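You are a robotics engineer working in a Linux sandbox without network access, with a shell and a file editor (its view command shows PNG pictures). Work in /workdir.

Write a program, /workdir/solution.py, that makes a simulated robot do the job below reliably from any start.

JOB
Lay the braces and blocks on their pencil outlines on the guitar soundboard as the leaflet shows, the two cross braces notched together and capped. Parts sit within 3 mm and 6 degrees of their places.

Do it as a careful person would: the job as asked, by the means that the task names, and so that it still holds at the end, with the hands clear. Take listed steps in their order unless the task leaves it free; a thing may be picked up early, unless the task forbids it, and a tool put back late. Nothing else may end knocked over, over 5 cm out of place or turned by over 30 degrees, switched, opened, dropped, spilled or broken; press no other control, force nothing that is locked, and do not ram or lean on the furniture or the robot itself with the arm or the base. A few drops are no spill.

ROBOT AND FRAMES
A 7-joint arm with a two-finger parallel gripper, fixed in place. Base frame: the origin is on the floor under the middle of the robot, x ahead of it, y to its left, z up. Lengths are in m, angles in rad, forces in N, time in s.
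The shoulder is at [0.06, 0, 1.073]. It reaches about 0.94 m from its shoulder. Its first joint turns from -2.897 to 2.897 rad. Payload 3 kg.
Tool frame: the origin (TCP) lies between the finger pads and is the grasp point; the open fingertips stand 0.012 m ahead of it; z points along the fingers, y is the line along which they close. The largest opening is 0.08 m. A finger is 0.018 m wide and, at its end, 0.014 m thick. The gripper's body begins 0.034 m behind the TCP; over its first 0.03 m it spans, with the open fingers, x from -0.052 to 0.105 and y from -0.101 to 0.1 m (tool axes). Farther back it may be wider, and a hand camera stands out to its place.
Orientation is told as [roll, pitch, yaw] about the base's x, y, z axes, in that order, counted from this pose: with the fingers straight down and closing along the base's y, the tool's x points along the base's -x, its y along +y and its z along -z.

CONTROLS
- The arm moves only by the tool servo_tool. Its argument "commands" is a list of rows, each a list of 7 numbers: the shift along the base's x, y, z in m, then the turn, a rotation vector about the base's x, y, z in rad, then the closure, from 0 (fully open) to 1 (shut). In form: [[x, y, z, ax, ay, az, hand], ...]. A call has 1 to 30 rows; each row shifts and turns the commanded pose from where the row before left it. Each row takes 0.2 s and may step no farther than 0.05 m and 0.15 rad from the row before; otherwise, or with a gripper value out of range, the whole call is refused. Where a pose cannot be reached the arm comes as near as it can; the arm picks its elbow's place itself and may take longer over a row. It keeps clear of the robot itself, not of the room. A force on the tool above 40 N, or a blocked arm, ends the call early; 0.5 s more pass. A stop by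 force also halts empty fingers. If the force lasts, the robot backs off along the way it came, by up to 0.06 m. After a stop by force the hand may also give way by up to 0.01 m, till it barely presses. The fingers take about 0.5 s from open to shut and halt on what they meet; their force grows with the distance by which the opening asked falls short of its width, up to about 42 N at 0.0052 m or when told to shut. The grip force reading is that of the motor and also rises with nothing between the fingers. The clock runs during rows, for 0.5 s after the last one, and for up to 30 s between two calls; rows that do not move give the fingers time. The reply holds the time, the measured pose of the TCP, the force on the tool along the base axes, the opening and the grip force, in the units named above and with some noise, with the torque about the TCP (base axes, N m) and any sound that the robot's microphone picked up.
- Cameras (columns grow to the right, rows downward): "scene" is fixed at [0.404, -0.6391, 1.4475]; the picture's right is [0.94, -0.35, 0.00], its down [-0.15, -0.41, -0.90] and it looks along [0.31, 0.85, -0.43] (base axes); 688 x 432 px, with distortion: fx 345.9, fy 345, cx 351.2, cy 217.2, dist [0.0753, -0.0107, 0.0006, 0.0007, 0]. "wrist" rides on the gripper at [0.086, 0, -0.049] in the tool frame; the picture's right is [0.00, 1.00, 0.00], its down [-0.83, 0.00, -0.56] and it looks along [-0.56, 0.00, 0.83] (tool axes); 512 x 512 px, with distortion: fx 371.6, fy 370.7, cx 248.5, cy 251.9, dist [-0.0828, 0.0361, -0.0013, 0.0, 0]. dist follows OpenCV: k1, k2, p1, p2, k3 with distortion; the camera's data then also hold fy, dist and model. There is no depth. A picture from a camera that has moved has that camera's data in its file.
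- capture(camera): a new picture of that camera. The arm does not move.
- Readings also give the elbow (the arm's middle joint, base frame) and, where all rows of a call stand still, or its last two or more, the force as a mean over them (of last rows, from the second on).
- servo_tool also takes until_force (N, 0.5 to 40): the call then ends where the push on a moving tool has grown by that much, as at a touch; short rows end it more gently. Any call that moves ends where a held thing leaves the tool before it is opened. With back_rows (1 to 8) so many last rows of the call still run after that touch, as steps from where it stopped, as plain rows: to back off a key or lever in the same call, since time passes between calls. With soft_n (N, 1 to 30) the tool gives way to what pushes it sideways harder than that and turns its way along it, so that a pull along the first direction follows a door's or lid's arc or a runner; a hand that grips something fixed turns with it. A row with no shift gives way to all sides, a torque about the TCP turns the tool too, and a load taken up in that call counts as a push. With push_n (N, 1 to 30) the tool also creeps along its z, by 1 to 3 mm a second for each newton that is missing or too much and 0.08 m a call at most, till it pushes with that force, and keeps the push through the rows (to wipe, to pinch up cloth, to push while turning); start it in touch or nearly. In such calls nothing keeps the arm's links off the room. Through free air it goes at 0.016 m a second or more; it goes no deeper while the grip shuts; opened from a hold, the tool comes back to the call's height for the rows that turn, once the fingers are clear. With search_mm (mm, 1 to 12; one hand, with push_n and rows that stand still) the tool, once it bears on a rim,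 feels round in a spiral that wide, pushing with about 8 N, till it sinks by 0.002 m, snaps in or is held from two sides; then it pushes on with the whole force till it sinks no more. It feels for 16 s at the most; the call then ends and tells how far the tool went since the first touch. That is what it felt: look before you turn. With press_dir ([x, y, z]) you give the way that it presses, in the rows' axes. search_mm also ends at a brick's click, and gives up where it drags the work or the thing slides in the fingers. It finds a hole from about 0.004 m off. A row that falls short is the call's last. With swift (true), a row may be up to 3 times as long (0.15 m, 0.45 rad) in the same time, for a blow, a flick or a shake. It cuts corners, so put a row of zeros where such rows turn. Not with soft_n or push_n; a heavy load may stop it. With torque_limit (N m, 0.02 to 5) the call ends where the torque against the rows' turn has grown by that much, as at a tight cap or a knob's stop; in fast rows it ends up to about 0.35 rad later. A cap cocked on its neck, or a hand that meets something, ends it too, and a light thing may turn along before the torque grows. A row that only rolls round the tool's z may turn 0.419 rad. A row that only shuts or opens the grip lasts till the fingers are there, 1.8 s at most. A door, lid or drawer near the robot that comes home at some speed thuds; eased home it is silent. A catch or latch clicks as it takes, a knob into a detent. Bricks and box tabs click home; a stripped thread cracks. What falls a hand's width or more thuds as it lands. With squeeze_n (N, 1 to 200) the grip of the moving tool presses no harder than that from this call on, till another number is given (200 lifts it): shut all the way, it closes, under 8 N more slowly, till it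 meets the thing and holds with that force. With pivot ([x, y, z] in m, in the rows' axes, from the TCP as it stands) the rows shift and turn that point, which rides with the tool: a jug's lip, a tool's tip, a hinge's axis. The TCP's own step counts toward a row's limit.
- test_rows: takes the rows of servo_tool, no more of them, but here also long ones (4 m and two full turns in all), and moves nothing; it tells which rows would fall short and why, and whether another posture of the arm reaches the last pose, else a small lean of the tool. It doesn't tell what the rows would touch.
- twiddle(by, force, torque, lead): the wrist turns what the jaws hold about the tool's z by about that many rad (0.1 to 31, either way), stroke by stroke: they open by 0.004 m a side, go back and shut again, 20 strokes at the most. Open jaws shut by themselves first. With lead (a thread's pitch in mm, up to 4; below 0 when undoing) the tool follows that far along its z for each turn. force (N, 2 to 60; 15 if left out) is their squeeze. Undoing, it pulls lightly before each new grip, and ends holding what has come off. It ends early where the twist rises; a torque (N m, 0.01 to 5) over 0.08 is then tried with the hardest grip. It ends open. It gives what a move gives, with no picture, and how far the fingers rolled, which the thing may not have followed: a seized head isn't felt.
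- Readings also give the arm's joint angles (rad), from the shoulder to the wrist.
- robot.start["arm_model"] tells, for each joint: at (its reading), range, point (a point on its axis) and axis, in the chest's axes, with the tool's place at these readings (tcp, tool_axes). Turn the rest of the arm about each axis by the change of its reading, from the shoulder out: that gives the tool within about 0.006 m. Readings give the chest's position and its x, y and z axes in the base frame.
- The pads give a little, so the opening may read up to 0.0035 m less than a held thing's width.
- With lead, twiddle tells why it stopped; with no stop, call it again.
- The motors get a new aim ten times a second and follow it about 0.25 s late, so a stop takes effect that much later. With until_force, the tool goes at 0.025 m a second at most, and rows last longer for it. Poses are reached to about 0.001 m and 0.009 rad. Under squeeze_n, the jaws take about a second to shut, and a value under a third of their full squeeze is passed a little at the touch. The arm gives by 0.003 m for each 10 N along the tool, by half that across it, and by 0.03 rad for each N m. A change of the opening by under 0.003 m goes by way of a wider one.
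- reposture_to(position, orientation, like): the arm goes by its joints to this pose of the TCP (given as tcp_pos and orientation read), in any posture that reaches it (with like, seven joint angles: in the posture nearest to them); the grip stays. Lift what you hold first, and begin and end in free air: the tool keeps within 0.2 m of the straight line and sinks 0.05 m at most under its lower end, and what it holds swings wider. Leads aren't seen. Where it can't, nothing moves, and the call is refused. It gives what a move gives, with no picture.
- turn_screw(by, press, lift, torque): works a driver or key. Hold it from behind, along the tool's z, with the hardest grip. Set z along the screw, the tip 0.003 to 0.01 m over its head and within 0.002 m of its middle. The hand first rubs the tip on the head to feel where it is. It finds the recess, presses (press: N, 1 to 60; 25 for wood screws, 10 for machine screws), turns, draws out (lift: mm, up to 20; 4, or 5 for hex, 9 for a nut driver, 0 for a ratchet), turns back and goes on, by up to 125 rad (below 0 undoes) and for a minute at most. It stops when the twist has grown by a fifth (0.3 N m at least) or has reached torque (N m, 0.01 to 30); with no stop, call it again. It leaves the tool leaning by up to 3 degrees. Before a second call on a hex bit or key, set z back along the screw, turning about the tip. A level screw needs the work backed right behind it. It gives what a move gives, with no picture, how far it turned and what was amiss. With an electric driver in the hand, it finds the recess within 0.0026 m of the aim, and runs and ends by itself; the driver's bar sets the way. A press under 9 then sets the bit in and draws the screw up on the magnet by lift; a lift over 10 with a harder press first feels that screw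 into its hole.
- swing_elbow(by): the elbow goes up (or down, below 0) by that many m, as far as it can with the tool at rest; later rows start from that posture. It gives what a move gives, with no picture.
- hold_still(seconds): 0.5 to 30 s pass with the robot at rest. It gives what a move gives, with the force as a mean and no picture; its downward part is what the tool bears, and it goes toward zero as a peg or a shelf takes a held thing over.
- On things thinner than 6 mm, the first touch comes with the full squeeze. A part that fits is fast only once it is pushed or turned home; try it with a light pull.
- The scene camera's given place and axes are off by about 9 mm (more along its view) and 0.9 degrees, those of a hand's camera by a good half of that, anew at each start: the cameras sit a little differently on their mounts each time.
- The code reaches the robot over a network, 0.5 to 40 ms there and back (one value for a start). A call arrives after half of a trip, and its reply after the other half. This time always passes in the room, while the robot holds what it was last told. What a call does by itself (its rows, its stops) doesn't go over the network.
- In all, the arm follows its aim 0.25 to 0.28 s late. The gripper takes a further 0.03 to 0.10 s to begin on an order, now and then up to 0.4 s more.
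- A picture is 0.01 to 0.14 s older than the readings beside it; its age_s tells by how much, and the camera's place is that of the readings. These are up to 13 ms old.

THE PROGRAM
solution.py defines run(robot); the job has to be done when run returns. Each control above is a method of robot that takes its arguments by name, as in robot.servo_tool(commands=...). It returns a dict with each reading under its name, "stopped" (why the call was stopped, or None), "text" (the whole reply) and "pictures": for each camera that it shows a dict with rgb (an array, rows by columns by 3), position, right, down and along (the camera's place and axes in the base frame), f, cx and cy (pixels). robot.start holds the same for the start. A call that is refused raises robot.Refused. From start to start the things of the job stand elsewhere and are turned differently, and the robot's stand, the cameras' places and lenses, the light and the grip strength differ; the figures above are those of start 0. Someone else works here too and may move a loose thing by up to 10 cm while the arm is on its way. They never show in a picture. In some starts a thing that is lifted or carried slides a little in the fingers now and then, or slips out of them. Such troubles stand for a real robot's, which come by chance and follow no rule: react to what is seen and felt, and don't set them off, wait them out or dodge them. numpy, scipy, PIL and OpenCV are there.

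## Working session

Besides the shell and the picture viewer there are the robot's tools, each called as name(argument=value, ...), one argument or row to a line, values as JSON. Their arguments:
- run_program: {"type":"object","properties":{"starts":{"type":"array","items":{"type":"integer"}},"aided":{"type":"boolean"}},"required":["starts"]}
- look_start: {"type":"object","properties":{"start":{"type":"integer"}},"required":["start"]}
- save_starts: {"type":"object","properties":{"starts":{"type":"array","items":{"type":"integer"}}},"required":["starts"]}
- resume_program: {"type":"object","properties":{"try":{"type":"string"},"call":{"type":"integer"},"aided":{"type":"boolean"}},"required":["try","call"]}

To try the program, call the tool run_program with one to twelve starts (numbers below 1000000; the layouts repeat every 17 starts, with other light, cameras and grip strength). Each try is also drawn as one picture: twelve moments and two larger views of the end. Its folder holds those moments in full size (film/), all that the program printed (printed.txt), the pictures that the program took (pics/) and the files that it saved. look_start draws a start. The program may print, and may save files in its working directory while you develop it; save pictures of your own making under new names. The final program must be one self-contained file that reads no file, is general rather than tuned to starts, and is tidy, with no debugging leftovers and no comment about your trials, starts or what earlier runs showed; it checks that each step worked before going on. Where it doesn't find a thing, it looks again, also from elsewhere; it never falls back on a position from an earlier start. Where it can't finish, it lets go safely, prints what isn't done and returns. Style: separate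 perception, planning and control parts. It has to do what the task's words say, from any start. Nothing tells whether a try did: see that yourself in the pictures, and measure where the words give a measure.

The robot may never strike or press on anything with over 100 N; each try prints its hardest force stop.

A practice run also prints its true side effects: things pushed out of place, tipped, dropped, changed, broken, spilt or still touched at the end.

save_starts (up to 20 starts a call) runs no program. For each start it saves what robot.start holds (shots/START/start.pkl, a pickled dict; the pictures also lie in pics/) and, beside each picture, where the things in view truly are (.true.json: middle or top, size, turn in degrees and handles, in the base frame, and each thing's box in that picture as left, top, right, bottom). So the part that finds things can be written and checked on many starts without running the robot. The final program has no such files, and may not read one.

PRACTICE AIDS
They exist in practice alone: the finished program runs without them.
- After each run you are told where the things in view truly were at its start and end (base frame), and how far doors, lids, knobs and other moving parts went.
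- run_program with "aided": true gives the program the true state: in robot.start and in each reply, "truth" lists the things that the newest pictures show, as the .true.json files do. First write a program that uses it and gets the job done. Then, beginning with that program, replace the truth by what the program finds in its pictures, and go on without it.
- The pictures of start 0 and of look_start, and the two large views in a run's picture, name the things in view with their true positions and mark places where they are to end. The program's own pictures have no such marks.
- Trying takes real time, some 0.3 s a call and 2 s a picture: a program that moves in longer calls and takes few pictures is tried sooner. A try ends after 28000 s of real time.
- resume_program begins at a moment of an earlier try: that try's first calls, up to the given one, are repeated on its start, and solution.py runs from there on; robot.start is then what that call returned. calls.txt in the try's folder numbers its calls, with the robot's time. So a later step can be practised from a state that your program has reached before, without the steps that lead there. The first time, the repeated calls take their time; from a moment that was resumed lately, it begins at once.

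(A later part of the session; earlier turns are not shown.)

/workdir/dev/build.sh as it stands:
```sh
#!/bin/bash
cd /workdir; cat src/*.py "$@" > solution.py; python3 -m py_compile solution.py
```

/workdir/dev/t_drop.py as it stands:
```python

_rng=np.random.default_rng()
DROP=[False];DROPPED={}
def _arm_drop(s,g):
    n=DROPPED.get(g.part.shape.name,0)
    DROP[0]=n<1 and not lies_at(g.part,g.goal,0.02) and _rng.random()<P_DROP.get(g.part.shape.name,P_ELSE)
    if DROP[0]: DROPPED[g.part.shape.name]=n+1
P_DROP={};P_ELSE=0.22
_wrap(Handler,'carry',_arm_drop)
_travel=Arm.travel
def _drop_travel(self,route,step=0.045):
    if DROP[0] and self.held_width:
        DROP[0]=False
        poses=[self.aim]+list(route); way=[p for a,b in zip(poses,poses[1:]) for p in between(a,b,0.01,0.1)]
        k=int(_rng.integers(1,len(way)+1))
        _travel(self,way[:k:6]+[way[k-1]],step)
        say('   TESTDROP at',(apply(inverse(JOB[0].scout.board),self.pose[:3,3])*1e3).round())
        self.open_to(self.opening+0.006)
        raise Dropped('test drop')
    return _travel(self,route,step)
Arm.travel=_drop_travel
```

run_program(
  starts=[77,78,79,80,81,82,83,84,85,86,91,92],
)

```text
start 77: the program ran to its end; ended at 1564 s after 1194 calls; force stops 0; side effects: none; picture: runs/025_start77/film.png
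truly, at the start (base frame, m): rosewood bridge plate middle [0.292, 0.648, 0.762], turned -45.0 degrees; wide flat brace middle [0.249, 0.67, 0.762], turned 45.0 degrees; soundhole strip middle [0.155, 0.578, 0.763], turned 45.0 degrees; soundhole strip middle [0.105, 0.528, 0.763], turned 45.0 degrees; short soundhole block middle [0.081, 0.674, 0.756], turned -138.0 degrees; lower cross brace middle [0.108, 0.775, 0.748], turned -135.0 degrees; upper cross brace middle [0.164, 0.657, 0.759], turned 45.0 degrees; rosewood lap cap middle [0.196, 0.553, 0.762], turned 45.0 degrees; thick upper bar middle [0.614, 0.154, 0.76], turned 44.0 degrees; long tone bar middle [0.733, 0.175, 0.758], turned 45.0 degrees; long tone bar middle [0.562, 0.013, 0.746], turned 132.0 degrees; neck block middle [0.71, -0.013, 0.768], turned -154.0 degrees; tail block middle [0.65, 0.071, 0.78], turned 29.0 degrees; finger brace middle [0.711, 0.288, 0.757], turned 45.0 degrees; finger brace middle [0.655, 0.232, 0.757], turned 45.0 degrees; finger brace middle [0.598, 0.175, 0.757], turned 45.0 degrees
truly, at the end (base frame, m): rosewood bridge plate middle [0.461, 0.367, 0.766], turned -45.0 degrees; wide flat brace middle [0.319, 0.509, 0.766], turned 45.0 degrees; soundhole strip middle [0.395, 0.506, 0.767], turned 135.0 degrees; soundhole strip middle [0.321, 0.432, 0.767], turned 135.0 degrees; short soundhole block middle [0.404, 0.423, 0.768], turned -135.0 degrees; lower cross brace middle [0.45, 0.407, 0.771], turned 2.0 degrees; upper cross brace middle [0.421, 0.378, 0.771], turned -93.0 degrees; rosewood lap cap middle [0.422, 0.405, 0.781], turned 3.0 degrees; thick upper bar middle [0.336, 0.492, 0.772], turned 45.0 degrees; long tone bar middle [0.511, 0.332, 0.77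], turned 33.0 degrees; long tone bar middle [0.515, 0.289, 0.77], turned 30.0 degrees; neck block middle [0.299, 0.528, 0.792], turned 135.0 degrees; tail block middle [0.56, 0.266, 0.792], turned -45.0 degrees; finger brace middle [0.525, 0.441, 0.769], turned 93.0 degrees; finger brace middle [0.482, 0.44, 0.769], turned -87.0 degrees; finger brace middle [0.388, 0.345, 0.769], turned -3.0 degrees
All parts lie on their outlines.
tries [2, 2, 2, 2, 2, 3, 3, 2, 2, 2, 5, 2, 2, 2, 2, 2, 3] pics 181 MB 303 cpu 59

start 78: the program ran to its end; ended at 1219 s after 936 calls; force stops 0; side effects: none; picture: runs/025_start78/film.png
truly, at the start (base frame, m): rosewood bridge plate middle [0.61, 0.362, 0.762], turned -90.0 degrees; wide flat brace middle [0.595, 0.408, 0.762], turned 0.0 degrees; soundhole strip middle [0.463, 0.407, 0.763], turned 0.0 degrees; soundhole strip middle [0.393, 0.407, 0.763], turned 0.0 degrees; lower cross brace middle [0.524, 0.502, 0.759], turned 0.0 degrees; upper cross brace middle [0.476, 0.575, 0.747], turned 16.0 degrees; thick upper bar middle [0.723, -0.234, 0.748], turned 95.0 degrees; long tone bar middle [0.529, -0.271, 0.758], turned -7.0 degrees; long tone bar middle [0.554, -0.229, 0.758], turned 0.0 degrees; neck block middle [0.352, -0.355, 0.775], turned 89.0 degrees; tail block middle [0.463, -0.383, 0.768], turned 84.0 degrees; finger brace middle [0.657, -0.199, 0.757], turned 0.0 degrees; finger brace middle [0.577, -0.199, 0.757], turned 0.0 degrees; finger brace middle [0.497, -0.199, 0.757], turned 0.0 degrees; finger brace middle [0.417, -0.199, 0.757], turned 0.0 degrees; guitar soundboard middle [0.535, 0.08, 0.753], turned -90.0 degrees
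truly, at the end (base frame, m): rosewood bridge plate middle [0.535, 0.034, 0.766], turned -90.0 degrees; wide flat brace middle [0.535, 0.234, 0.766], turned 0.0 degrees; soundhole strip middle [0.587, 0.178, 0.767], turned 90.0 degrees; soundhole strip middle [0.483, 0.178, 0.767], turned 90.0 degrees; short soundhole block middle [0.535, 0.114, 0.768], turned -180.0 degrees; lower cross brace middle [0.556, 0.07, 0.771], turned -42.0 degrees; upper cross brace middle [0.514, 0.07, 0.771], turned -138.0 degrees; rosewood lap cap middle [0.535, 0.088, 0.781], turned -42.0 degrees; thick upper bar middle [0.535, 0.211, 0.772], turned 0.0 degrees; long tone bar middle [0.518, -0.06, 0.77], turned -15.0 degrees; long tone bar middle [0.546, -0.027, 0.77], turned -13.0 degrees; neck block middle [0.535, 0.262, 0.792], turned 90.0 degrees; tail block middle [0.535, -0.107, 0.792], turned 90.0 degrees; finger brace middle [0.633, 0.041, 0.769], turned 48.0 degrees; finger brace middle [0.602, 0.069, 0.769], turned 48.0 degrees; finger brace middle [0.468, 0.069, 0.769], turned 132.0 degrees
All parts lie on their outlines.
tries [2, 2, 3, 2, 2, 2, 2, 2, 2, 2, 2, 2, 2, 2, 2, 2, 2] pics 154 MB 256 cpu 43

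start 79: the program ran to its end; ended at 1297 s after 975 calls; force stops 0; side effects: none; picture: runs/025_start79/film.png
truly, at the start (base frame, m): rosewood bridge plate middle [0.277, 0.643, 0.762], turned -48.0 degrees; wide flat brace middle [0.235, 0.667, 0.762], turned 42.0 degrees; soundhole strip middle [0.137, 0.578, 0.763], turned 42.0 degrees; soundhole strip middle [0.086, 0.531, 0.763], turned 42.0 degrees; short soundhole block middle [0.044, 0.596, 0.756], turned 27.0 degrees; lower cross brace middle [0.142, 0.764, 0.758], turned -163.0 degrees; upper cross brace middle [0.15, 0.657, 0.759], turned 42.0 degrees; rosewood lap cap middle [0.177, 0.552, 0.762], turned 42.0 degrees; thick upper bar middle [0.794, 0.048, 0.755], turned 144.0 degrees; long tone bar middle [0.733, 0.175, 0.758], turned 45.0 degrees; long tone bar middle [0.704, 0.204, 0.758], turned 45.0 degrees; neck block middle [0.716, -0.017, 0.768], turned 114.0 degrees; tail block middle [0.685, 0.338, 0.768], turned 135.0 degrees; finger brace middle [0.711, 0.288, 0.757], turned 45.0 degrees; finger brace middle [0.655, 0.232, 0.757], turned 45.0 degrees; finger brace middle [0.598, 0.175, 0.757], turned 45.0 degrees
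truly, at the end (base frame, m): rosewood bridge plate middle [0.461, 0.367, 0.766], turned -45.0 degrees; wide flat brace middle [0.318, 0.509, 0.766], turned 45.0 degrees; soundhole strip middle [0.395, 0.506, 0.767], turned 135.0 degrees; soundhole strip middle [0.322, 0.432, 0.767], turned 135.0 degrees; short soundhole block middle [0.404, 0.423, 0.768], turned 45.0 degrees; lower cross brace middle [0.45, 0.406, 0.771], turned 2.0 degrees; upper cross brace middle [0.421, 0.377, 0.771], turned -93.0 degrees; rosewood lap cap middle [0.423, 0.404, 0.781], turned 3.0 degrees; thick upper bar middle [0.335, 0.492, 0.772], turned -135.0 degrees; long tone bar middle [0.515, 0.289, 0.77], turned 30.0 degrees; long tone bar middle [0.511, 0.331, 0.77], turned 33.0 degrees; neck block middle [0.299, 0.528, 0.792], turned 135.0 degrees; tail block middle [0.56, 0.267, 0.792], turned 135.0 degrees; finger brace middle [0.524, 0.442, 0.769], turned 93.0 degrees; finger brace middle [0.482, 0.439, 0.769], turned 93.0 degrees; finger brace middle [0.388, 0.345, 0.769], turned -3.0 degrees
All parts lie on their outlines.
tries [2, 2, 2, 2, 2, 2, 2, 2, 2, 2, 2, 2, 2, 2, 2, 2, 4] pics 169 MB 266 cpu 47

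start 80: the program ran to its end; ended at 1214 s after 913 calls; force stops 0; side effects: none; picture: runs/025_start80/film.png
truly, at the start (base frame, m): rosewood bridge plate middle [0.612, 0.317, 0.762], turned -92.0 degrees; wide flat brace middle [0.599, 0.364, 0.762], turned -2.0 degrees; soundhole strip middle [0.467, 0.369, 0.763], turned -2.0 degrees; soundhole strip middle [0.397, 0.372, 0.763], turned -2.0 degrees; short soundhole block middle [0.599, 0.484, 0.756], turned 148.0 degrees; lower cross brace middle [0.497, 0.538, 0.748], turned 6.0 degrees; upper cross brace middle [0.591, 0.394, 0.759], turned 0.0 degrees; rosewood lap cap middle [0.477, 0.323, 0.762], turned -2.0 degrees; thick upper bar middle [0.612, -0.387, 0.76], turned -4.0 degrees; long tone bar middle [0.592, -0.345, 0.758], turned 0.0 degrees; long tone bar middle [0.526, -0.29, 0.758], turned -180.0 degrees; neck block middle [0.528, -0.452, 0.768], turned -97.0 degrees; tail block middle [0.354, -0.121, 0.768], turned -178.0 degrees; finger brace middle [0.657, -0.249, 0.757], turned 0.0 degrees; finger brace middle [0.577, -0.249, 0.757], turned 0.0 degrees; finger brace middle [0.497, -0.249, 0.757], turned 0.0 degrees
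truly, at the end (base frame, m): rosewood bridge plate middle [0.536, -0.017, 0.766], turned -90.0 degrees; wide flat brace middle [0.536, 0.184, 0.766], turned 0.0 degrees; soundhole strip middle [0.587, 0.128, 0.767], turned 90.0 degrees; soundhole strip middle [0.483, 0.128, 0.767], turned 90.0 degrees; short soundhole block middle [0.535, 0.064, 0.768], turned 0.0 degrees; lower cross brace middle [0.556, 0.019, 0.771], turned -43.0 degrees; upper cross brace middle [0.515, 0.02, 0.771], turned -138.0 degrees; rosewood lap cap middle [0.534, 0.038, 0.781], turned -42.0 degrees; thick upper bar middle [0.535, 0.161, 0.772], turned 0.0 degrees; long tone bar middle [0.517, -0.11, 0.77], turned -15.0 degrees; long tone bar middle [0.547, -0.078, 0.77], turned 167.0 degrees; neck block middle [0.535, 0.212, 0.792], turned -90.0 degrees; tail block middle [0.535, -0.158, 0.792], turned 90.0 degrees; finger brace middle [0.633, -0.009, 0.769], turned 48.0 degrees; finger brace middle [0.603, 0.019, 0.769], turned 48.0 degrees; finger brace middle [0.468, 0.02, 0.769], turned -48.0 degrees
All parts lie on their outlines.
tries [2, 2, 2, 2, 2, 2, 2, 2, 2, 2, 2, 2, 2, 2, 2, 2, 2] pics 150 MB 256 cpu 42

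start 81: the program ran to its end; ended at 1492 s after 1129 calls; force stops 0; side effects: none; picture: runs/025_start81/film.png
truly, at the start (base frame, m): rosewood bridge plate middle [0.26, 0.731, 0.762], turned -36.0 degrees; wide flat brace middle [0.214, 0.746, 0.762], turned 54.0 degrees; soundhole strip middle [0.136, 0.64, 0.763], turned 54.0 degrees; soundhole strip middle [0.094, 0.584, 0.763], turned 54.0 degrees; short soundhole block middle [0.127, 0.531, 0.756], turned 27.0 degrees; lower cross brace middle [0.023, 0.73, 0.756], turned -145.0 degrees; upper cross brace middle [0.097, 0.691, 0.759], turned 54.0 degrees; rosewood lap cap middle [0.18, 0.623, 0.762], turned 54.0 degrees; thick upper bar middle [0.763, 0.145, 0.76], turned 45.0 degrees; long tone bar middle [0.774, -0.043, 0.746], turned 52.0 degrees; long tone bar middle [0.704, 0.204, 0.758], turned 45.0 degrees; neck block middle [0.582, -0.005, 0.777], turned 165.0 degrees; tail block middle [0.716, -0.011, 0.748], turned 113.0 degrees; finger brace middle [0.711, 0.288, 0.757], turned 45.0 degrees; finger brace middle [0.655, 0.232, 0.757], turned 45.0 degrees; finger brace middle [0.598, 0.175, 0.757], turned 45.0 degrees
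truly, at the end (base frame, m): rosewood bridge plate middle [0.46, 0.367, 0.766], turned -45.0 degrees; wide flat brace middle [0.319, 0.509, 0.766], turned 45.0 degrees; soundhole strip middle [0.396, 0.506, 0.767], turned 135.0 degrees; soundhole strip middle [0.321, 0.432, 0.767], turned 135.0 degrees; short soundhole block middle [0.403, 0.423, 0.768], turned -135.0 degrees; lower cross brace middle [0.45, 0.407, 0.771], turned 2.0 degrees; upper cross brace middle [0.421, 0.378, 0.771], turned -93.0 degrees; rosewood lap cap middle [0.422, 0.405, 0.781], turned 3.0 degrees; thick upper bar middle [0.335, 0.492, 0.772], turned 45.0 degrees; long tone bar middle [0.515, 0.288, 0.77], turned 30.0 degrees; long tone bar middle [0.511, 0.332, 0.77], turned 32.0 degrees; neck block middle [0.299, 0.529, 0.792], turned 135.0 degrees; tail block middle [0.56, 0.267, 0.792], turned 135.0 degrees; finger brace middle [0.386, 0.302, 0.769], turned -3.0 degrees; finger brace middle [0.525, 0.441, 0.769], turned 93.0 degrees; finger brace middle [0.483, 0.439, 0.769], turned 93.0 degrees
All parts lie on their outlines.
tries [2, 2, 2, 2, 2, 3, 2, 2, 2, 2, 2, 4, 2, 2, 2, 2, 5] pics 193 MB 268 cpu 51

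start 82: the program ran to its end; ended at 1337 s after 1058 calls; force stops 0; side effects: none; picture: runs/025_start82/film.png
truly, at the start (base frame, m): rosewood bridge plate middle [0.251, 0.535, 0.762], turned -46.0 degrees; wide flat brace middle [0.208, 0.558, 0.762], turned 44.0 degrees; soundhole strip middle [0.113, 0.466, 0.763], turned 44.0 degrees; soundhole strip middle [0.063, 0.417, 0.763], turned 44.0 degrees; short soundhole block middle [0.169, 0.25, 0.744], turned -123.0 degrees; lower cross brace middle [0.092, 0.577, 0.759], turned 44.0 degrees; upper cross brace middle [0.123, 0.545, 0.759], turned 44.0 degrees; rosewood lap cap middle [0.154, 0.441, 0.762], turned 44.0 degrees; thick upper bar middle [0.728, 0.039, 0.76], turned 45.0 degrees; long tone bar middle [0.698, 0.069, 0.758], turned 45.0 degrees; long tone bar middle [0.772, 0.19, 0.757], turned -126.0 degrees; neck block middle [0.745, -0.078, 0.768], turned 15.0 degrees; tail block middle [0.346, 0.075, 0.768], turned -124.0 degrees; finger brace middle [0.676, 0.182, 0.757], turned 45.0 degrees; finger brace middle [0.619, 0.126, 0.757], turned 45.0 degrees; finger brace middle [0.563, 0.069, 0.757], turned 45.0 degrees
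truly, at the end (base frame, m): rosewood bridge plate middle [0.425, 0.26, 0.766], turned -45.0 degrees; wide flat brace middle [0.284, 0.402, 0.766], turned 45.0 degrees; soundhole strip middle [0.36, 0.399, 0.767], turned 135.0 degrees; soundhole strip middle [0.286, 0.326, 0.767], turned 135.0 degrees; short soundhole block middle [0.369, 0.317, 0.768], turned -135.0 degrees; lower cross brace middle [0.415, 0.3, 0.771], turned 3.0 degrees; upper cross brace middle [0.385, 0.271, 0.771], turned -93.0 degrees; rosewood lap cap middle [0.386, 0.299, 0.781], turned 3.0 degrees; thick upper bar middle [0.301, 0.386, 0.772], turned 45.0 degrees; long tone bar middle [0.476, 0.226, 0.77], turned 33.0 degrees; long tone bar middle [0.48, 0.183, 0.77], turned -150.0 degrees; neck block middle [0.264, 0.422, 0.792], turned -45.0 degrees; tail block middle [0.524, 0.161, 0.792], turned -45.0 degrees; finger brace middle [0.49, 0.335, 0.769], turned 93.0 degrees; finger brace middle [0.447, 0.333, 0.769], turned 93.0 degrees; finger brace middle [0.353, 0.238, 0.769], turned -3.0 degrees
All parts lie on their outlines.
tries [2, 2, 4, 2, 2, 2, 2, 2, 2, 2, 2, 2, 3, 2, 2, 2, 2] pics 166 MB 258 cpu 43

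start 83: the program ran to its end; ended at 1371 s after 1051 calls; force stops 0; side effects: none; picture: runs/025_start83/film.png
truly, at the start (base frame, m): rosewood bridge plate middle [0.348, 0.632, 0.762], turned -45.0 degrees; wide flat brace middle [0.305, 0.654, 0.762], turned 45.0 degrees; soundhole strip middle [0.212, 0.56, 0.763], turned 45.0 degrees; soundhole strip middle [0.162, 0.511, 0.763], turned 45.0 degrees; short soundhole block middle [0.114, 0.456, 0.744], turned 58.0 degrees; lower cross brace middle [0.092, 0.682, 0.757], turned -48.0 degrees; upper cross brace middle [0.315, 0.739, 0.759], turned -140.0 degrees; rosewood lap cap middle [0.253, 0.536, 0.762], turned 45.0 degrees; thick upper bar middle [0.798, 0.11, 0.76], turned 45.0 degrees; long tone bar middle [0.769, 0.139, 0.758], turned 45.0 degrees; long tone bar middle [0.771, 0.208, 0.758], turned 31.0 degrees; neck block middle [0.783, -0.009, 0.754], turned -10.0 degrees; tail block middle [0.664, 0.037, 0.78], turned 133.0 degrees; finger brace middle [0.747, 0.253, 0.757], turned 45.0 degrees; finger brace middle [0.69, 0.197, 0.757], turned 45.0 degrees; finger brace middle [0.634, 0.14, 0.757], turned 45.0 degrees
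truly, at the end (base frame, m): 
All parts lie on their outlines.
tries [2, 2, 2, 2, 3, 2, 2, 2, 2, 2, 2, 2, 2, 2, 2, 4, 2] pics 173 MB 258 cpu 48

start 84: the program ran to its end; ended at 1166 s after 896 calls; force stops 0; side effects: none; picture: runs/025_start84/film.png
truly, at the start (base frame, m): rosewood bridge plate middle [0.572, 0.357, 0.762], turned -90.0 degrees; wide flat brace middle [0.557, 0.403, 0.762], turned 0.0 degrees; soundhole strip middle [0.425, 0.403, 0.763], turned 0.0 degrees; soundhole strip middle [0.355, 0.403, 0.763], turned 0.0 degrees; short soundhole block middle [0.329, 0.366, 0.756], turned 123.0 degrees; lower cross brace middle [0.475, 0.559, 0.748], turned -174.0 degrees; upper cross brace middle [0.592, 0.459, 0.759], turned 173.0 degrees; rosewood lap cap middle [0.437, 0.357, 0.762], turned 0.0 degrees; thick upper bar middle [0.483, -0.415, 0.756], turned -94.0 degrees; long tone bar middle [0.701, -0.237, 0.752], turned 108.0 degrees; long tone bar middle [0.446, -0.167, 0.758], turned -2.0 degrees; neck block middle [0.337, -0.293, 0.78], turned -172.0 degrees; tail block middle [0.349, -0.395, 0.768], turned -14.0 degrees; finger brace middle [0.607, -0.199, 0.757], turned 0.0 degrees; finger brace middle [0.527, -0.199, 0.757], turned 0.0 degrees; finger brace middle [0.447, -0.199, 0.757], turned 0.0 degrees
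truly, at the end (base frame, m): rosewood bridge plate middle [0.485, 0.034, 0.766], turned -90.0 degrees; wide flat brace middle [0.485, 0.234, 0.766], turned 0.0 degrees; soundhole strip middle [0.537, 0.178, 0.767], turned 90.0 degrees; soundhole strip middle [0.433, 0.178, 0.767], turned 90.0 degrees; short soundhole block middle [0.485, 0.113, 0.768], turned 0.0 degrees; lower cross brace middle [0.506, 0.069, 0.771], turned -42.0 degrees; upper cross brace middle [0.464, 0.069, 0.771], turned -138.0 degrees; rosewood lap cap middle [0.485, 0.088, 0.781], turned -42.0 degrees; thick upper bar middle [0.486, 0.211, 0.772], turned 0.0 degrees; long tone bar middle [0.468, -0.06, 0.77], turned -15.0 degrees; long tone bar middle [0.496, -0.027, 0.77], turned 168.0 degrees; neck block middle [0.485, 0.261, 0.792], turned -90.0 degrees; tail block middle [0.486, -0.107, 0.792], turned 90.0 degrees; finger brace middle [0.583, 0.042, 0.769], turned 48.0 degrees; finger brace middle [0.552, 0.069, 0.769], turned 48.0 degrees; finger brace middle [0.418, 0.069, 0.769], turned 132.0 degrees
All parts lie on their outlines.
tries [2, 2, 2, 2, 2, 2, 2, 2, 3, 2, 2, 2, 2, 2, 2, 2, 2] pics 156 MB 258 cpu 42

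start 85: the program ran to its end; ended at 1258 s after 979 calls; force stops 0; side effects: none; picture: runs/025_start85/film.png
truly, at the start (base frame, m): rosewood bridge plate middle [0.371, 0.586, 0.762], turned -46.0 degrees; wide flat brace middle [0.329, 0.609, 0.762], turned 44.0 degrees; soundhole strip middle [0.233, 0.518, 0.763], turned 44.0 degrees; soundhole strip middle [0.183, 0.47, 0.763], turned 44.0 degrees; short soundhole block middle [0.21, 0.464, 0.756], turned 50.0 degrees; lower cross brace middle [0.128, 0.643, 0.756], turned 6.0 degrees; upper cross brace middle [0.244, 0.597, 0.759], turned 44.0 degrees; rosewood lap cap middle [0.274, 0.493, 0.762], turned 44.0 degrees; thick upper bar middle [0.866, -0.012, 0.756], turned 127.0 degrees; long tone bar middle [0.804, 0.104, 0.758], turned 45.0 degrees; long tone bar middle [0.88, 0.231, 0.755], turned -138.0 degrees; neck block middle [0.75, -0.105, 0.768], turned -172.0 degrees; tail block middle [0.602, -0.028, 0.768], turned 28.0 degrees; finger brace middle [0.782, 0.218, 0.757], turned 45.0 degrees; finger brace middle [0.725, 0.161, 0.757], turned 45.0 degrees; finger brace middle [0.669, 0.105, 0.757], turned 45.0 degrees
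truly, at the end (base frame, m): rosewood bridge plate middle [0.531, 0.296, 0.766], turned -45.0 degrees; wide flat brace middle [0.389, 0.437, 0.766], turned 45.0 degrees; soundhole strip middle [0.467, 0.435, 0.767], turned 135.0 degrees; soundhole strip middle [0.392, 0.361, 0.767], turned 135.0 degrees; short soundhole block middle [0.475, 0.353, 0.768], turned 45.0 degrees; lower cross brace middle [0.521, 0.336, 0.771], turned 3.0 degrees; upper cross brace middle [0.492, 0.307, 0.771], turned -93.0 degrees; rosewood lap cap middle [0.493, 0.335, 0.781], turned 3.0 degrees; thick upper bar middle [0.406, 0.422, 0.772], turned -135.0 degrees; long tone bar middle [0.583, 0.261, 0.77], turned 32.0 degrees; long tone bar middle [0.585, 0.217, 0.77], turned 30.0 degrees; neck block middle [0.37, 0.458, 0.792], turned 135.0 degrees; tail block middle [0.631, 0.196, 0.792], turned -45.0 degrees; finger brace middle [0.595, 0.371, 0.769], turned 93.0 degrees; finger brace middle [0.553, 0.369, 0.769], turned 93.0 degrees; finger brace middle [0.458, 0.274, 0.769], turned -3.0 degrees
All parts lie on their outlines.
tries [2, 2, 2, 2, 2, 2, 2, 2, 2, 2, 2, 2, 2, 2, 2, 2, 2] pics 150 MB 257 cpu 41

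start 86: the program ran to its end; ended at 1385 s after 1056 calls; force stops 0; side effects: none; picture: runs/025_start86/film.png
truly, at the start (base frame, m): rosewood bridge plate middle [0.572, 0.207, 0.762], turned -90.0 degrees; wide flat brace middle [0.557, 0.253, 0.762], turned 0.0 degrees; soundhole strip middle [0.425, 0.253, 0.763], turned 0.0 degrees; soundhole strip middle [0.355, 0.253, 0.763], turned 0.0 degrees; short soundhole block middle [0.301, -0.049, 0.744], turned -129.0 degrees; lower cross brace middle [0.508, 0.404, 0.748], turned -179.0 degrees; upper cross brace middle [0.604, 0.35, 0.759], turned -11.0 degrees; rosewood lap cap middle [0.437, 0.207, 0.762], turned 0.0 degrees; thick upper bar middle [0.542, -0.487, 0.76], turned 0.0 degrees; long tone bar middle [0.542, -0.445, 0.758], turned 0.0 degrees; long tone bar middle [0.309, -0.209, 0.746], turned 90.0 degrees; neck block middle [0.35, -0.458, 0.78], turned 89.0 degrees; tail block middle [0.704, -0.386, 0.768], turned -65.0 degrees; finger brace middle [0.607, -0.349, 0.757], turned 0.0 degrees; finger brace middle [0.527, -0.349, 0.757], turned 0.0 degrees; finger brace middle [0.447, -0.349, 0.757], turned 0.0 degrees
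truly, at the end (base frame, m): rosewood bridge plate middle [0.485, -0.116, 0.766], turned -90.0 degrees; wide flat brace middle [0.485, 0.084, 0.766], turned 0.0 degrees; soundhole strip middle [0.537, 0.028, 0.767], turned 90.0 degrees; soundhole strip middle [0.433, 0.028, 0.767], turned 90.0 degrees; short soundhole block middle [0.485, -0.037, 0.768], turned 180.0 degrees; lower cross brace middle [0.506, -0.081, 0.771], turned -43.0 degrees; upper cross brace middle [0.464, -0.081, 0.771], turned -138.0 degrees; rosewood lap cap middle [0.485, -0.062, 0.781], turned -42.0 degrees; thick upper bar middle [0.485, 0.061, 0.772], turned 0.0 degrees; long tone bar middle [0.497, -0.176, 0.77], turned -12.0 degrees; long tone bar middle [0.468, -0.21, 0.77], turned 165.0 degrees; neck block middle [0.485, 0.113, 0.792], turned 90.0 degrees; tail block middle [0.484, -0.256, 0.792], turned -90.0 degrees; finger brace middle [0.583, -0.109, 0.769], turned 48.0 degrees; finger brace middle [0.551, -0.08, 0.769], turned 48.0 degrees; finger brace middle [0.418, -0.08, 0.769], turned -48.0 degrees
All parts lie on their outlines.
tries [2, 2, 3, 2, 2, 2, 2, 2, 2, 3, 2, 2, 2, 2, 2, 2, 3] pics 162 MB 262 cpu 48

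start 91: the program ran to its end; ended at 1395 s after 1102 calls; force stops 0; side effects: none; picture: runs/025_start91/film.png
truly, at the start (base frame, m): rosewood bridge plate middle [0.563, 0.262, 0.762], turned -97.0 degrees; wide flat brace middle [0.554, 0.31, 0.762], turned -7.0 degrees; soundhole strip middle [0.423, 0.326, 0.763], turned -7.0 degrees; soundhole strip middle [0.353, 0.334, 0.763], turned -7.0 degrees; short soundhole block middle [0.296, 0.105, 0.744], turned -134.0 degrees; lower cross brace middle [0.571, 0.454, 0.748], turned 162.0 degrees; upper cross brace middle [0.506, 0.391, 0.759], turned 180.0 degrees; rosewood lap cap middle [0.429, 0.279, 0.762], turned -7.0 degrees; thick upper bar middle [0.551, -0.447, 0.76], turned -174.0 degrees; long tone bar middle [0.542, -0.395, 0.758], turned 0.0 degrees; long tone bar middle [0.498, -0.35, 0.758], turned -3.0 degrees; neck block middle [0.373, -0.483, 0.776], turned -138.0 degrees; tail block middle [0.283, -0.37, 0.749], turned 0.0 degrees; finger brace middle [0.607, -0.299, 0.757], turned 0.0 degrees; finger brace middle [0.527, -0.299, 0.757], turned 0.0 degrees; finger brace middle [0.447, -0.299, 0.757], turned 0.0 degrees
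truly, at the end (base frame, m): rosewood bridge plate middle [0.486, -0.066, 0.766], turned -90.0 degrees; wide flat brace middle [0.486, 0.134, 0.766], turned 0.0 degrees; soundhole strip middle [0.538, 0.077, 0.767], turned 90.0 degrees; soundhole strip middle [0.434, 0.078, 0.767], turned -90.0 degrees; short soundhole block middle [0.485, 0.014, 0.768], turned -180.0 degrees; lower cross brace middle [0.506, -0.03, 0.771], turned -43.0 degrees; upper cross brace middle [0.464, -0.03, 0.771], turned -138.0 degrees; rosewood lap cap middle [0.485, -0.012, 0.781], turned -42.0 degrees; thick upper bar middle [0.486, 0.111, 0.772], turned 180.0 degrees; long tone bar middle [0.468, -0.159, 0.77], turned -15.0 degrees; long tone bar middle [0.496, -0.126, 0.77], turned -12.0 degrees; neck block middle [0.485, 0.162, 0.792], turned -90.0 degrees; tail block middle [0.484, -0.208, 0.792], turned 90.0 degrees; finger brace middle [0.387, -0.059, 0.769], turned -48.0 degrees; finger brace middle [0.583, -0.059, 0.769], turned 48.0 degrees; finger brace middle [0.553, -0.03, 0.769], turned 48.0 degrees
All parts lie on their outlines.
tries [2, 2, 2, 2, 2, 3, 2, 2, 2, 2, 2, 4, 2, 2, 2, 3, 3] pics 176 MB 260 cpu 49

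start 92: the program ran to its end; ended at 1517 s after 1140 calls; force stops 0; side effects: none; picture: runs/025_start92/film.png
truly, at the start (base frame, m): rosewood bridge plate middle [0.329, 0.622, 0.762], turned -45.0 degrees; wide flat brace middle [0.286, 0.643, 0.762], turned 45.0 degrees; soundhole strip middle [0.192, 0.55, 0.763], turned 45.0 degrees; soundhole strip middle [0.143, 0.501, 0.763], turned 45.0 degrees; short soundhole block middle [0.344, 0.22, 0.744], turned 74.0 degrees; lower cross brace middle [0.11, 0.723, 0.748], turned 26.0 degrees; upper cross brace middle [0.186, 0.648, 0.759], turned 39.0 degrees; rosewood lap cap middle [0.233, 0.526, 0.762], turned 45.0 degrees; thick upper bar middle [0.798, 0.11, 0.76], turned 45.0 degrees; long tone bar middle [0.769, 0.139, 0.758], turned 45.0 degrees; long tone bar middle [0.569, -0.013, 0.743], turned -39.0 degrees; neck block middle [0.814, 0.006, 0.768], turned 20.0 degrees; tail block middle [0.765, -0.041, 0.768], turned -113.0 degrees; finger brace middle [0.747, 0.253, 0.757], turned 45.0 degrees; finger brace middle [0.69, 0.197, 0.757], turned 45.0 degrees; finger brace middle [0.634, 0.14, 0.757], turned 45.0 degrees
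truly, at the end (base frame, m): rosewood bridge plate middle [0.496, 0.331, 0.766], turned -45.0 degrees; wide flat brace middle [0.354, 0.472, 0.766], turned 45.0 degrees; soundhole strip middle [0.43, 0.47, 0.767], turned 135.0 degrees; soundhole strip middle [0.358, 0.396, 0.767], turned 135.0 degrees; short soundhole block middle [0.439, 0.387, 0.768], turned 45.0 degrees; lower cross brace middle [0.486, 0.371, 0.771], turned 3.0 degrees; upper cross brace middle [0.456, 0.342, 0.771], turned -93.0 degrees; rosewood lap cap middle [0.458, 0.369, 0.781], turned 3.0 degrees; thick upper bar middle [0.371, 0.457, 0.772], turned 45.0 degrees; long tone bar middle [0.546, 0.296, 0.77], turned 33.0 degrees; long tone bar middle [0.55, 0.253, 0.77], turned 30.0 degrees; neck block middle [0.335, 0.493, 0.792], turned -45.0 degrees; tail block middle [0.595, 0.231, 0.792], turned -45.0 degrees; finger brace middle [0.56, 0.406, 0.769], turned 93.0 degrees; finger brace middle [0.518, 0.404, 0.769], turned 93.0 degrees; finger brace middle [0.422, 0.268, 0.769], turned -3.0 degrees
All parts lie on their outlines.
tries [2, 2, 2, 2, 2, 4, 2, 2, 2, 2, 5, 2, 2, 4, 2, 2, 2] pics 190 MB 283 cpu 55
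```

View /workdir/runs/025_start83/film.png

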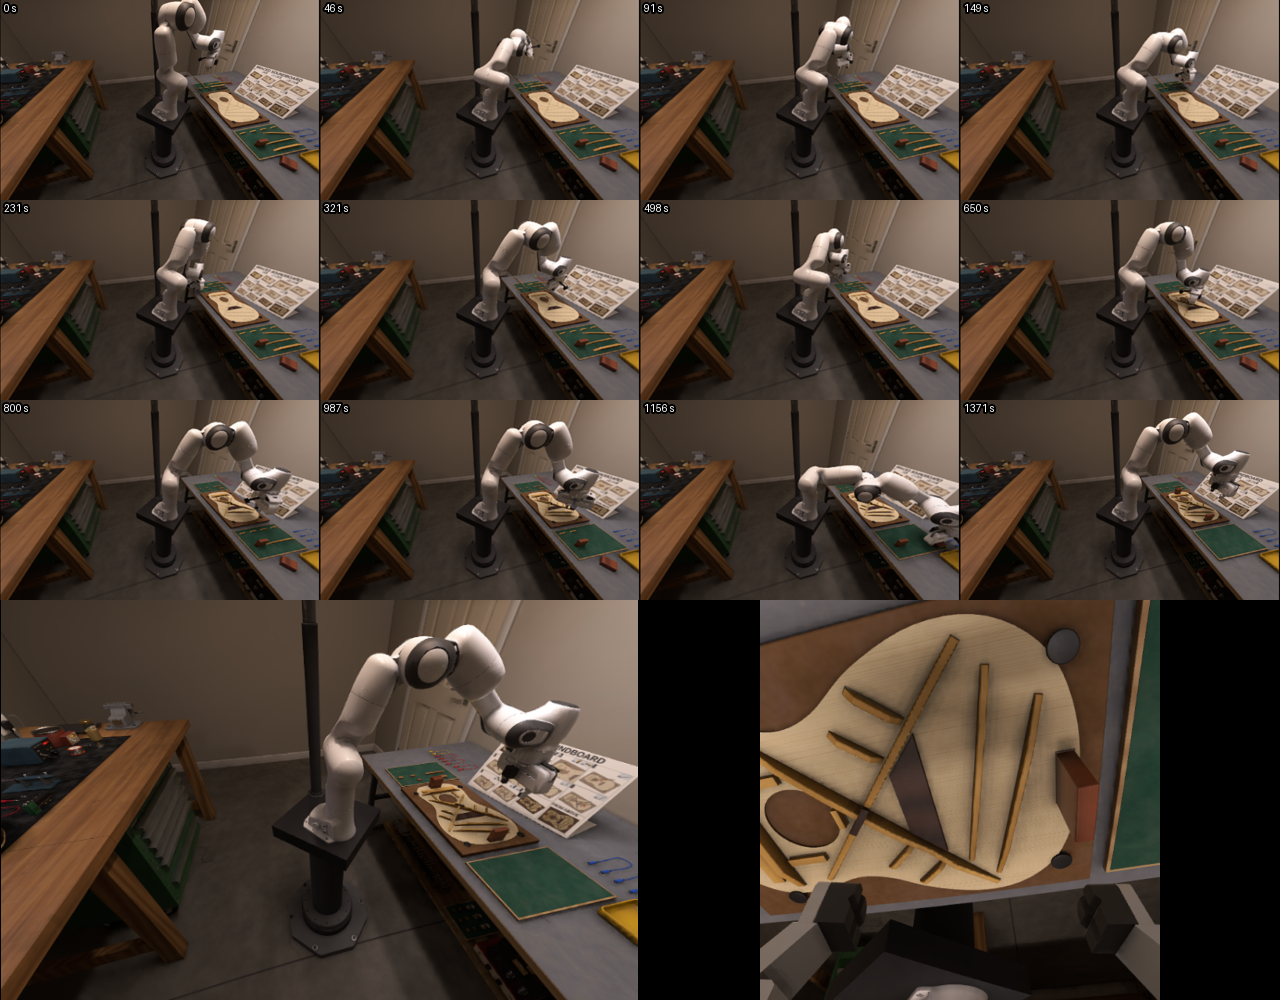

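```bash
cd /workdir; grep -h -E "^!!|SOUND|STOP|poor|review changed \['" runs/025_start*/log.txt | grep -v "All parts" | cut -c1-150; grep -H "CALL" runs/025_start*/log.txt | grep -v -E "swing_elbow|reposture" | cut -c1-200; grep -c reposture runs/025_start*/log.txt
```

```text
!! Trying again: the fingers didn't shut on the long tone bar. [t 913.4]
review changed ['lower cross brace', 'upper cross brace']
!! Trying again: the part slipped out of the fingers. [t 1120.3]
!! Trying again: the finger brace has been moved. [t 841.3]
  poor fit 0.00 pic 109
!! Trying again: the finger brace isn't where it was seen. [t 881.4]
!! Trying again: the part slipped out of the fingers. [t 1308.1]
review changed ['lower cross brace']
review changed ['tail block']
!! Trying again: the fingers didn't shut on the short soundhole block. [t 246.3]
  poor fit 0.00 pic 46
!! Trying again: the short soundhole block isn't where it was seen. [t 298.6]
!! Trying again: the part slipped out of the fingers. [t 385.6]
review changed ['thick upper bar']
!! Trying again: the finger brace has been moved. [t 837.4]
  poor fit 0.00 pic 109
!! Trying again: the finger brace isn't where it was seen. [t 875.6]
!! Trying again: the fingers met something over the neck block. [t 1149.3]
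review changed ['lower cross brace']
!! Trying again: the fingers didn't shut on the finger brace. [t 1184.9]
  poor fit 0.04 pic 148
!! Trying again: the finger brace isn't where it was seen. [t 1225.2]
runs/025_start79/log.txt:   CALL 826 servo_tool t 1095.0 stopped: stopped in row 8: the held thing left the tool; the commanded pose is now the measured one F [-2.5, 2.6, -0.2] z [0.5204, 0.4631, 0.83
runs/025_start81/log.txt:   CALL 962 servo_tool t 1282.4 stopped: stopped in row 11: the held thing left the tool; the commanded pose is now the measured one F [2.0, 0.2, 0.9] z [0.2776, 0.5857, 0.890
runs/025_start83/log.txt:   CALL 290 servo_tool t 359.2 stopped: stopped in row 7: the held thing left the tool; the commanded pose is now the measured one F [0.0, 0.4, 0.9] z [0.3561, 0.3965, 0.8077]
runs/025_start77/log.txt:0
runs/025_start78/log.txt:0
runs/025_start79/log.txt:0
runs/025_start80/log.txt:0
runs/025_start81/log.txt:0
runs/025_start82/log.txt:0
runs/025_start83/log.txt:0
runs/025_start84/log.txt:0
runs/025_start85/log.txt:0
runs/025_start86/log.txt:0
runs/025_start91/log.txt:0
runs/025_start92/log.txt:0
```

```bash
cd /workdir; cat > dev/t_end.py <<'EOF'
_run2=run
def run(robot):
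    _run2(robot)
    raise SystemError('test build: deliberate end so that it never stands as the final program')
EOF
dev/build.sh dev/t_rec.py dev/t_drop.py dev/t_end.py; rm -f runs/025_start*/pics/*.png; du -sh runs
```

```text
2.1G	runs
```

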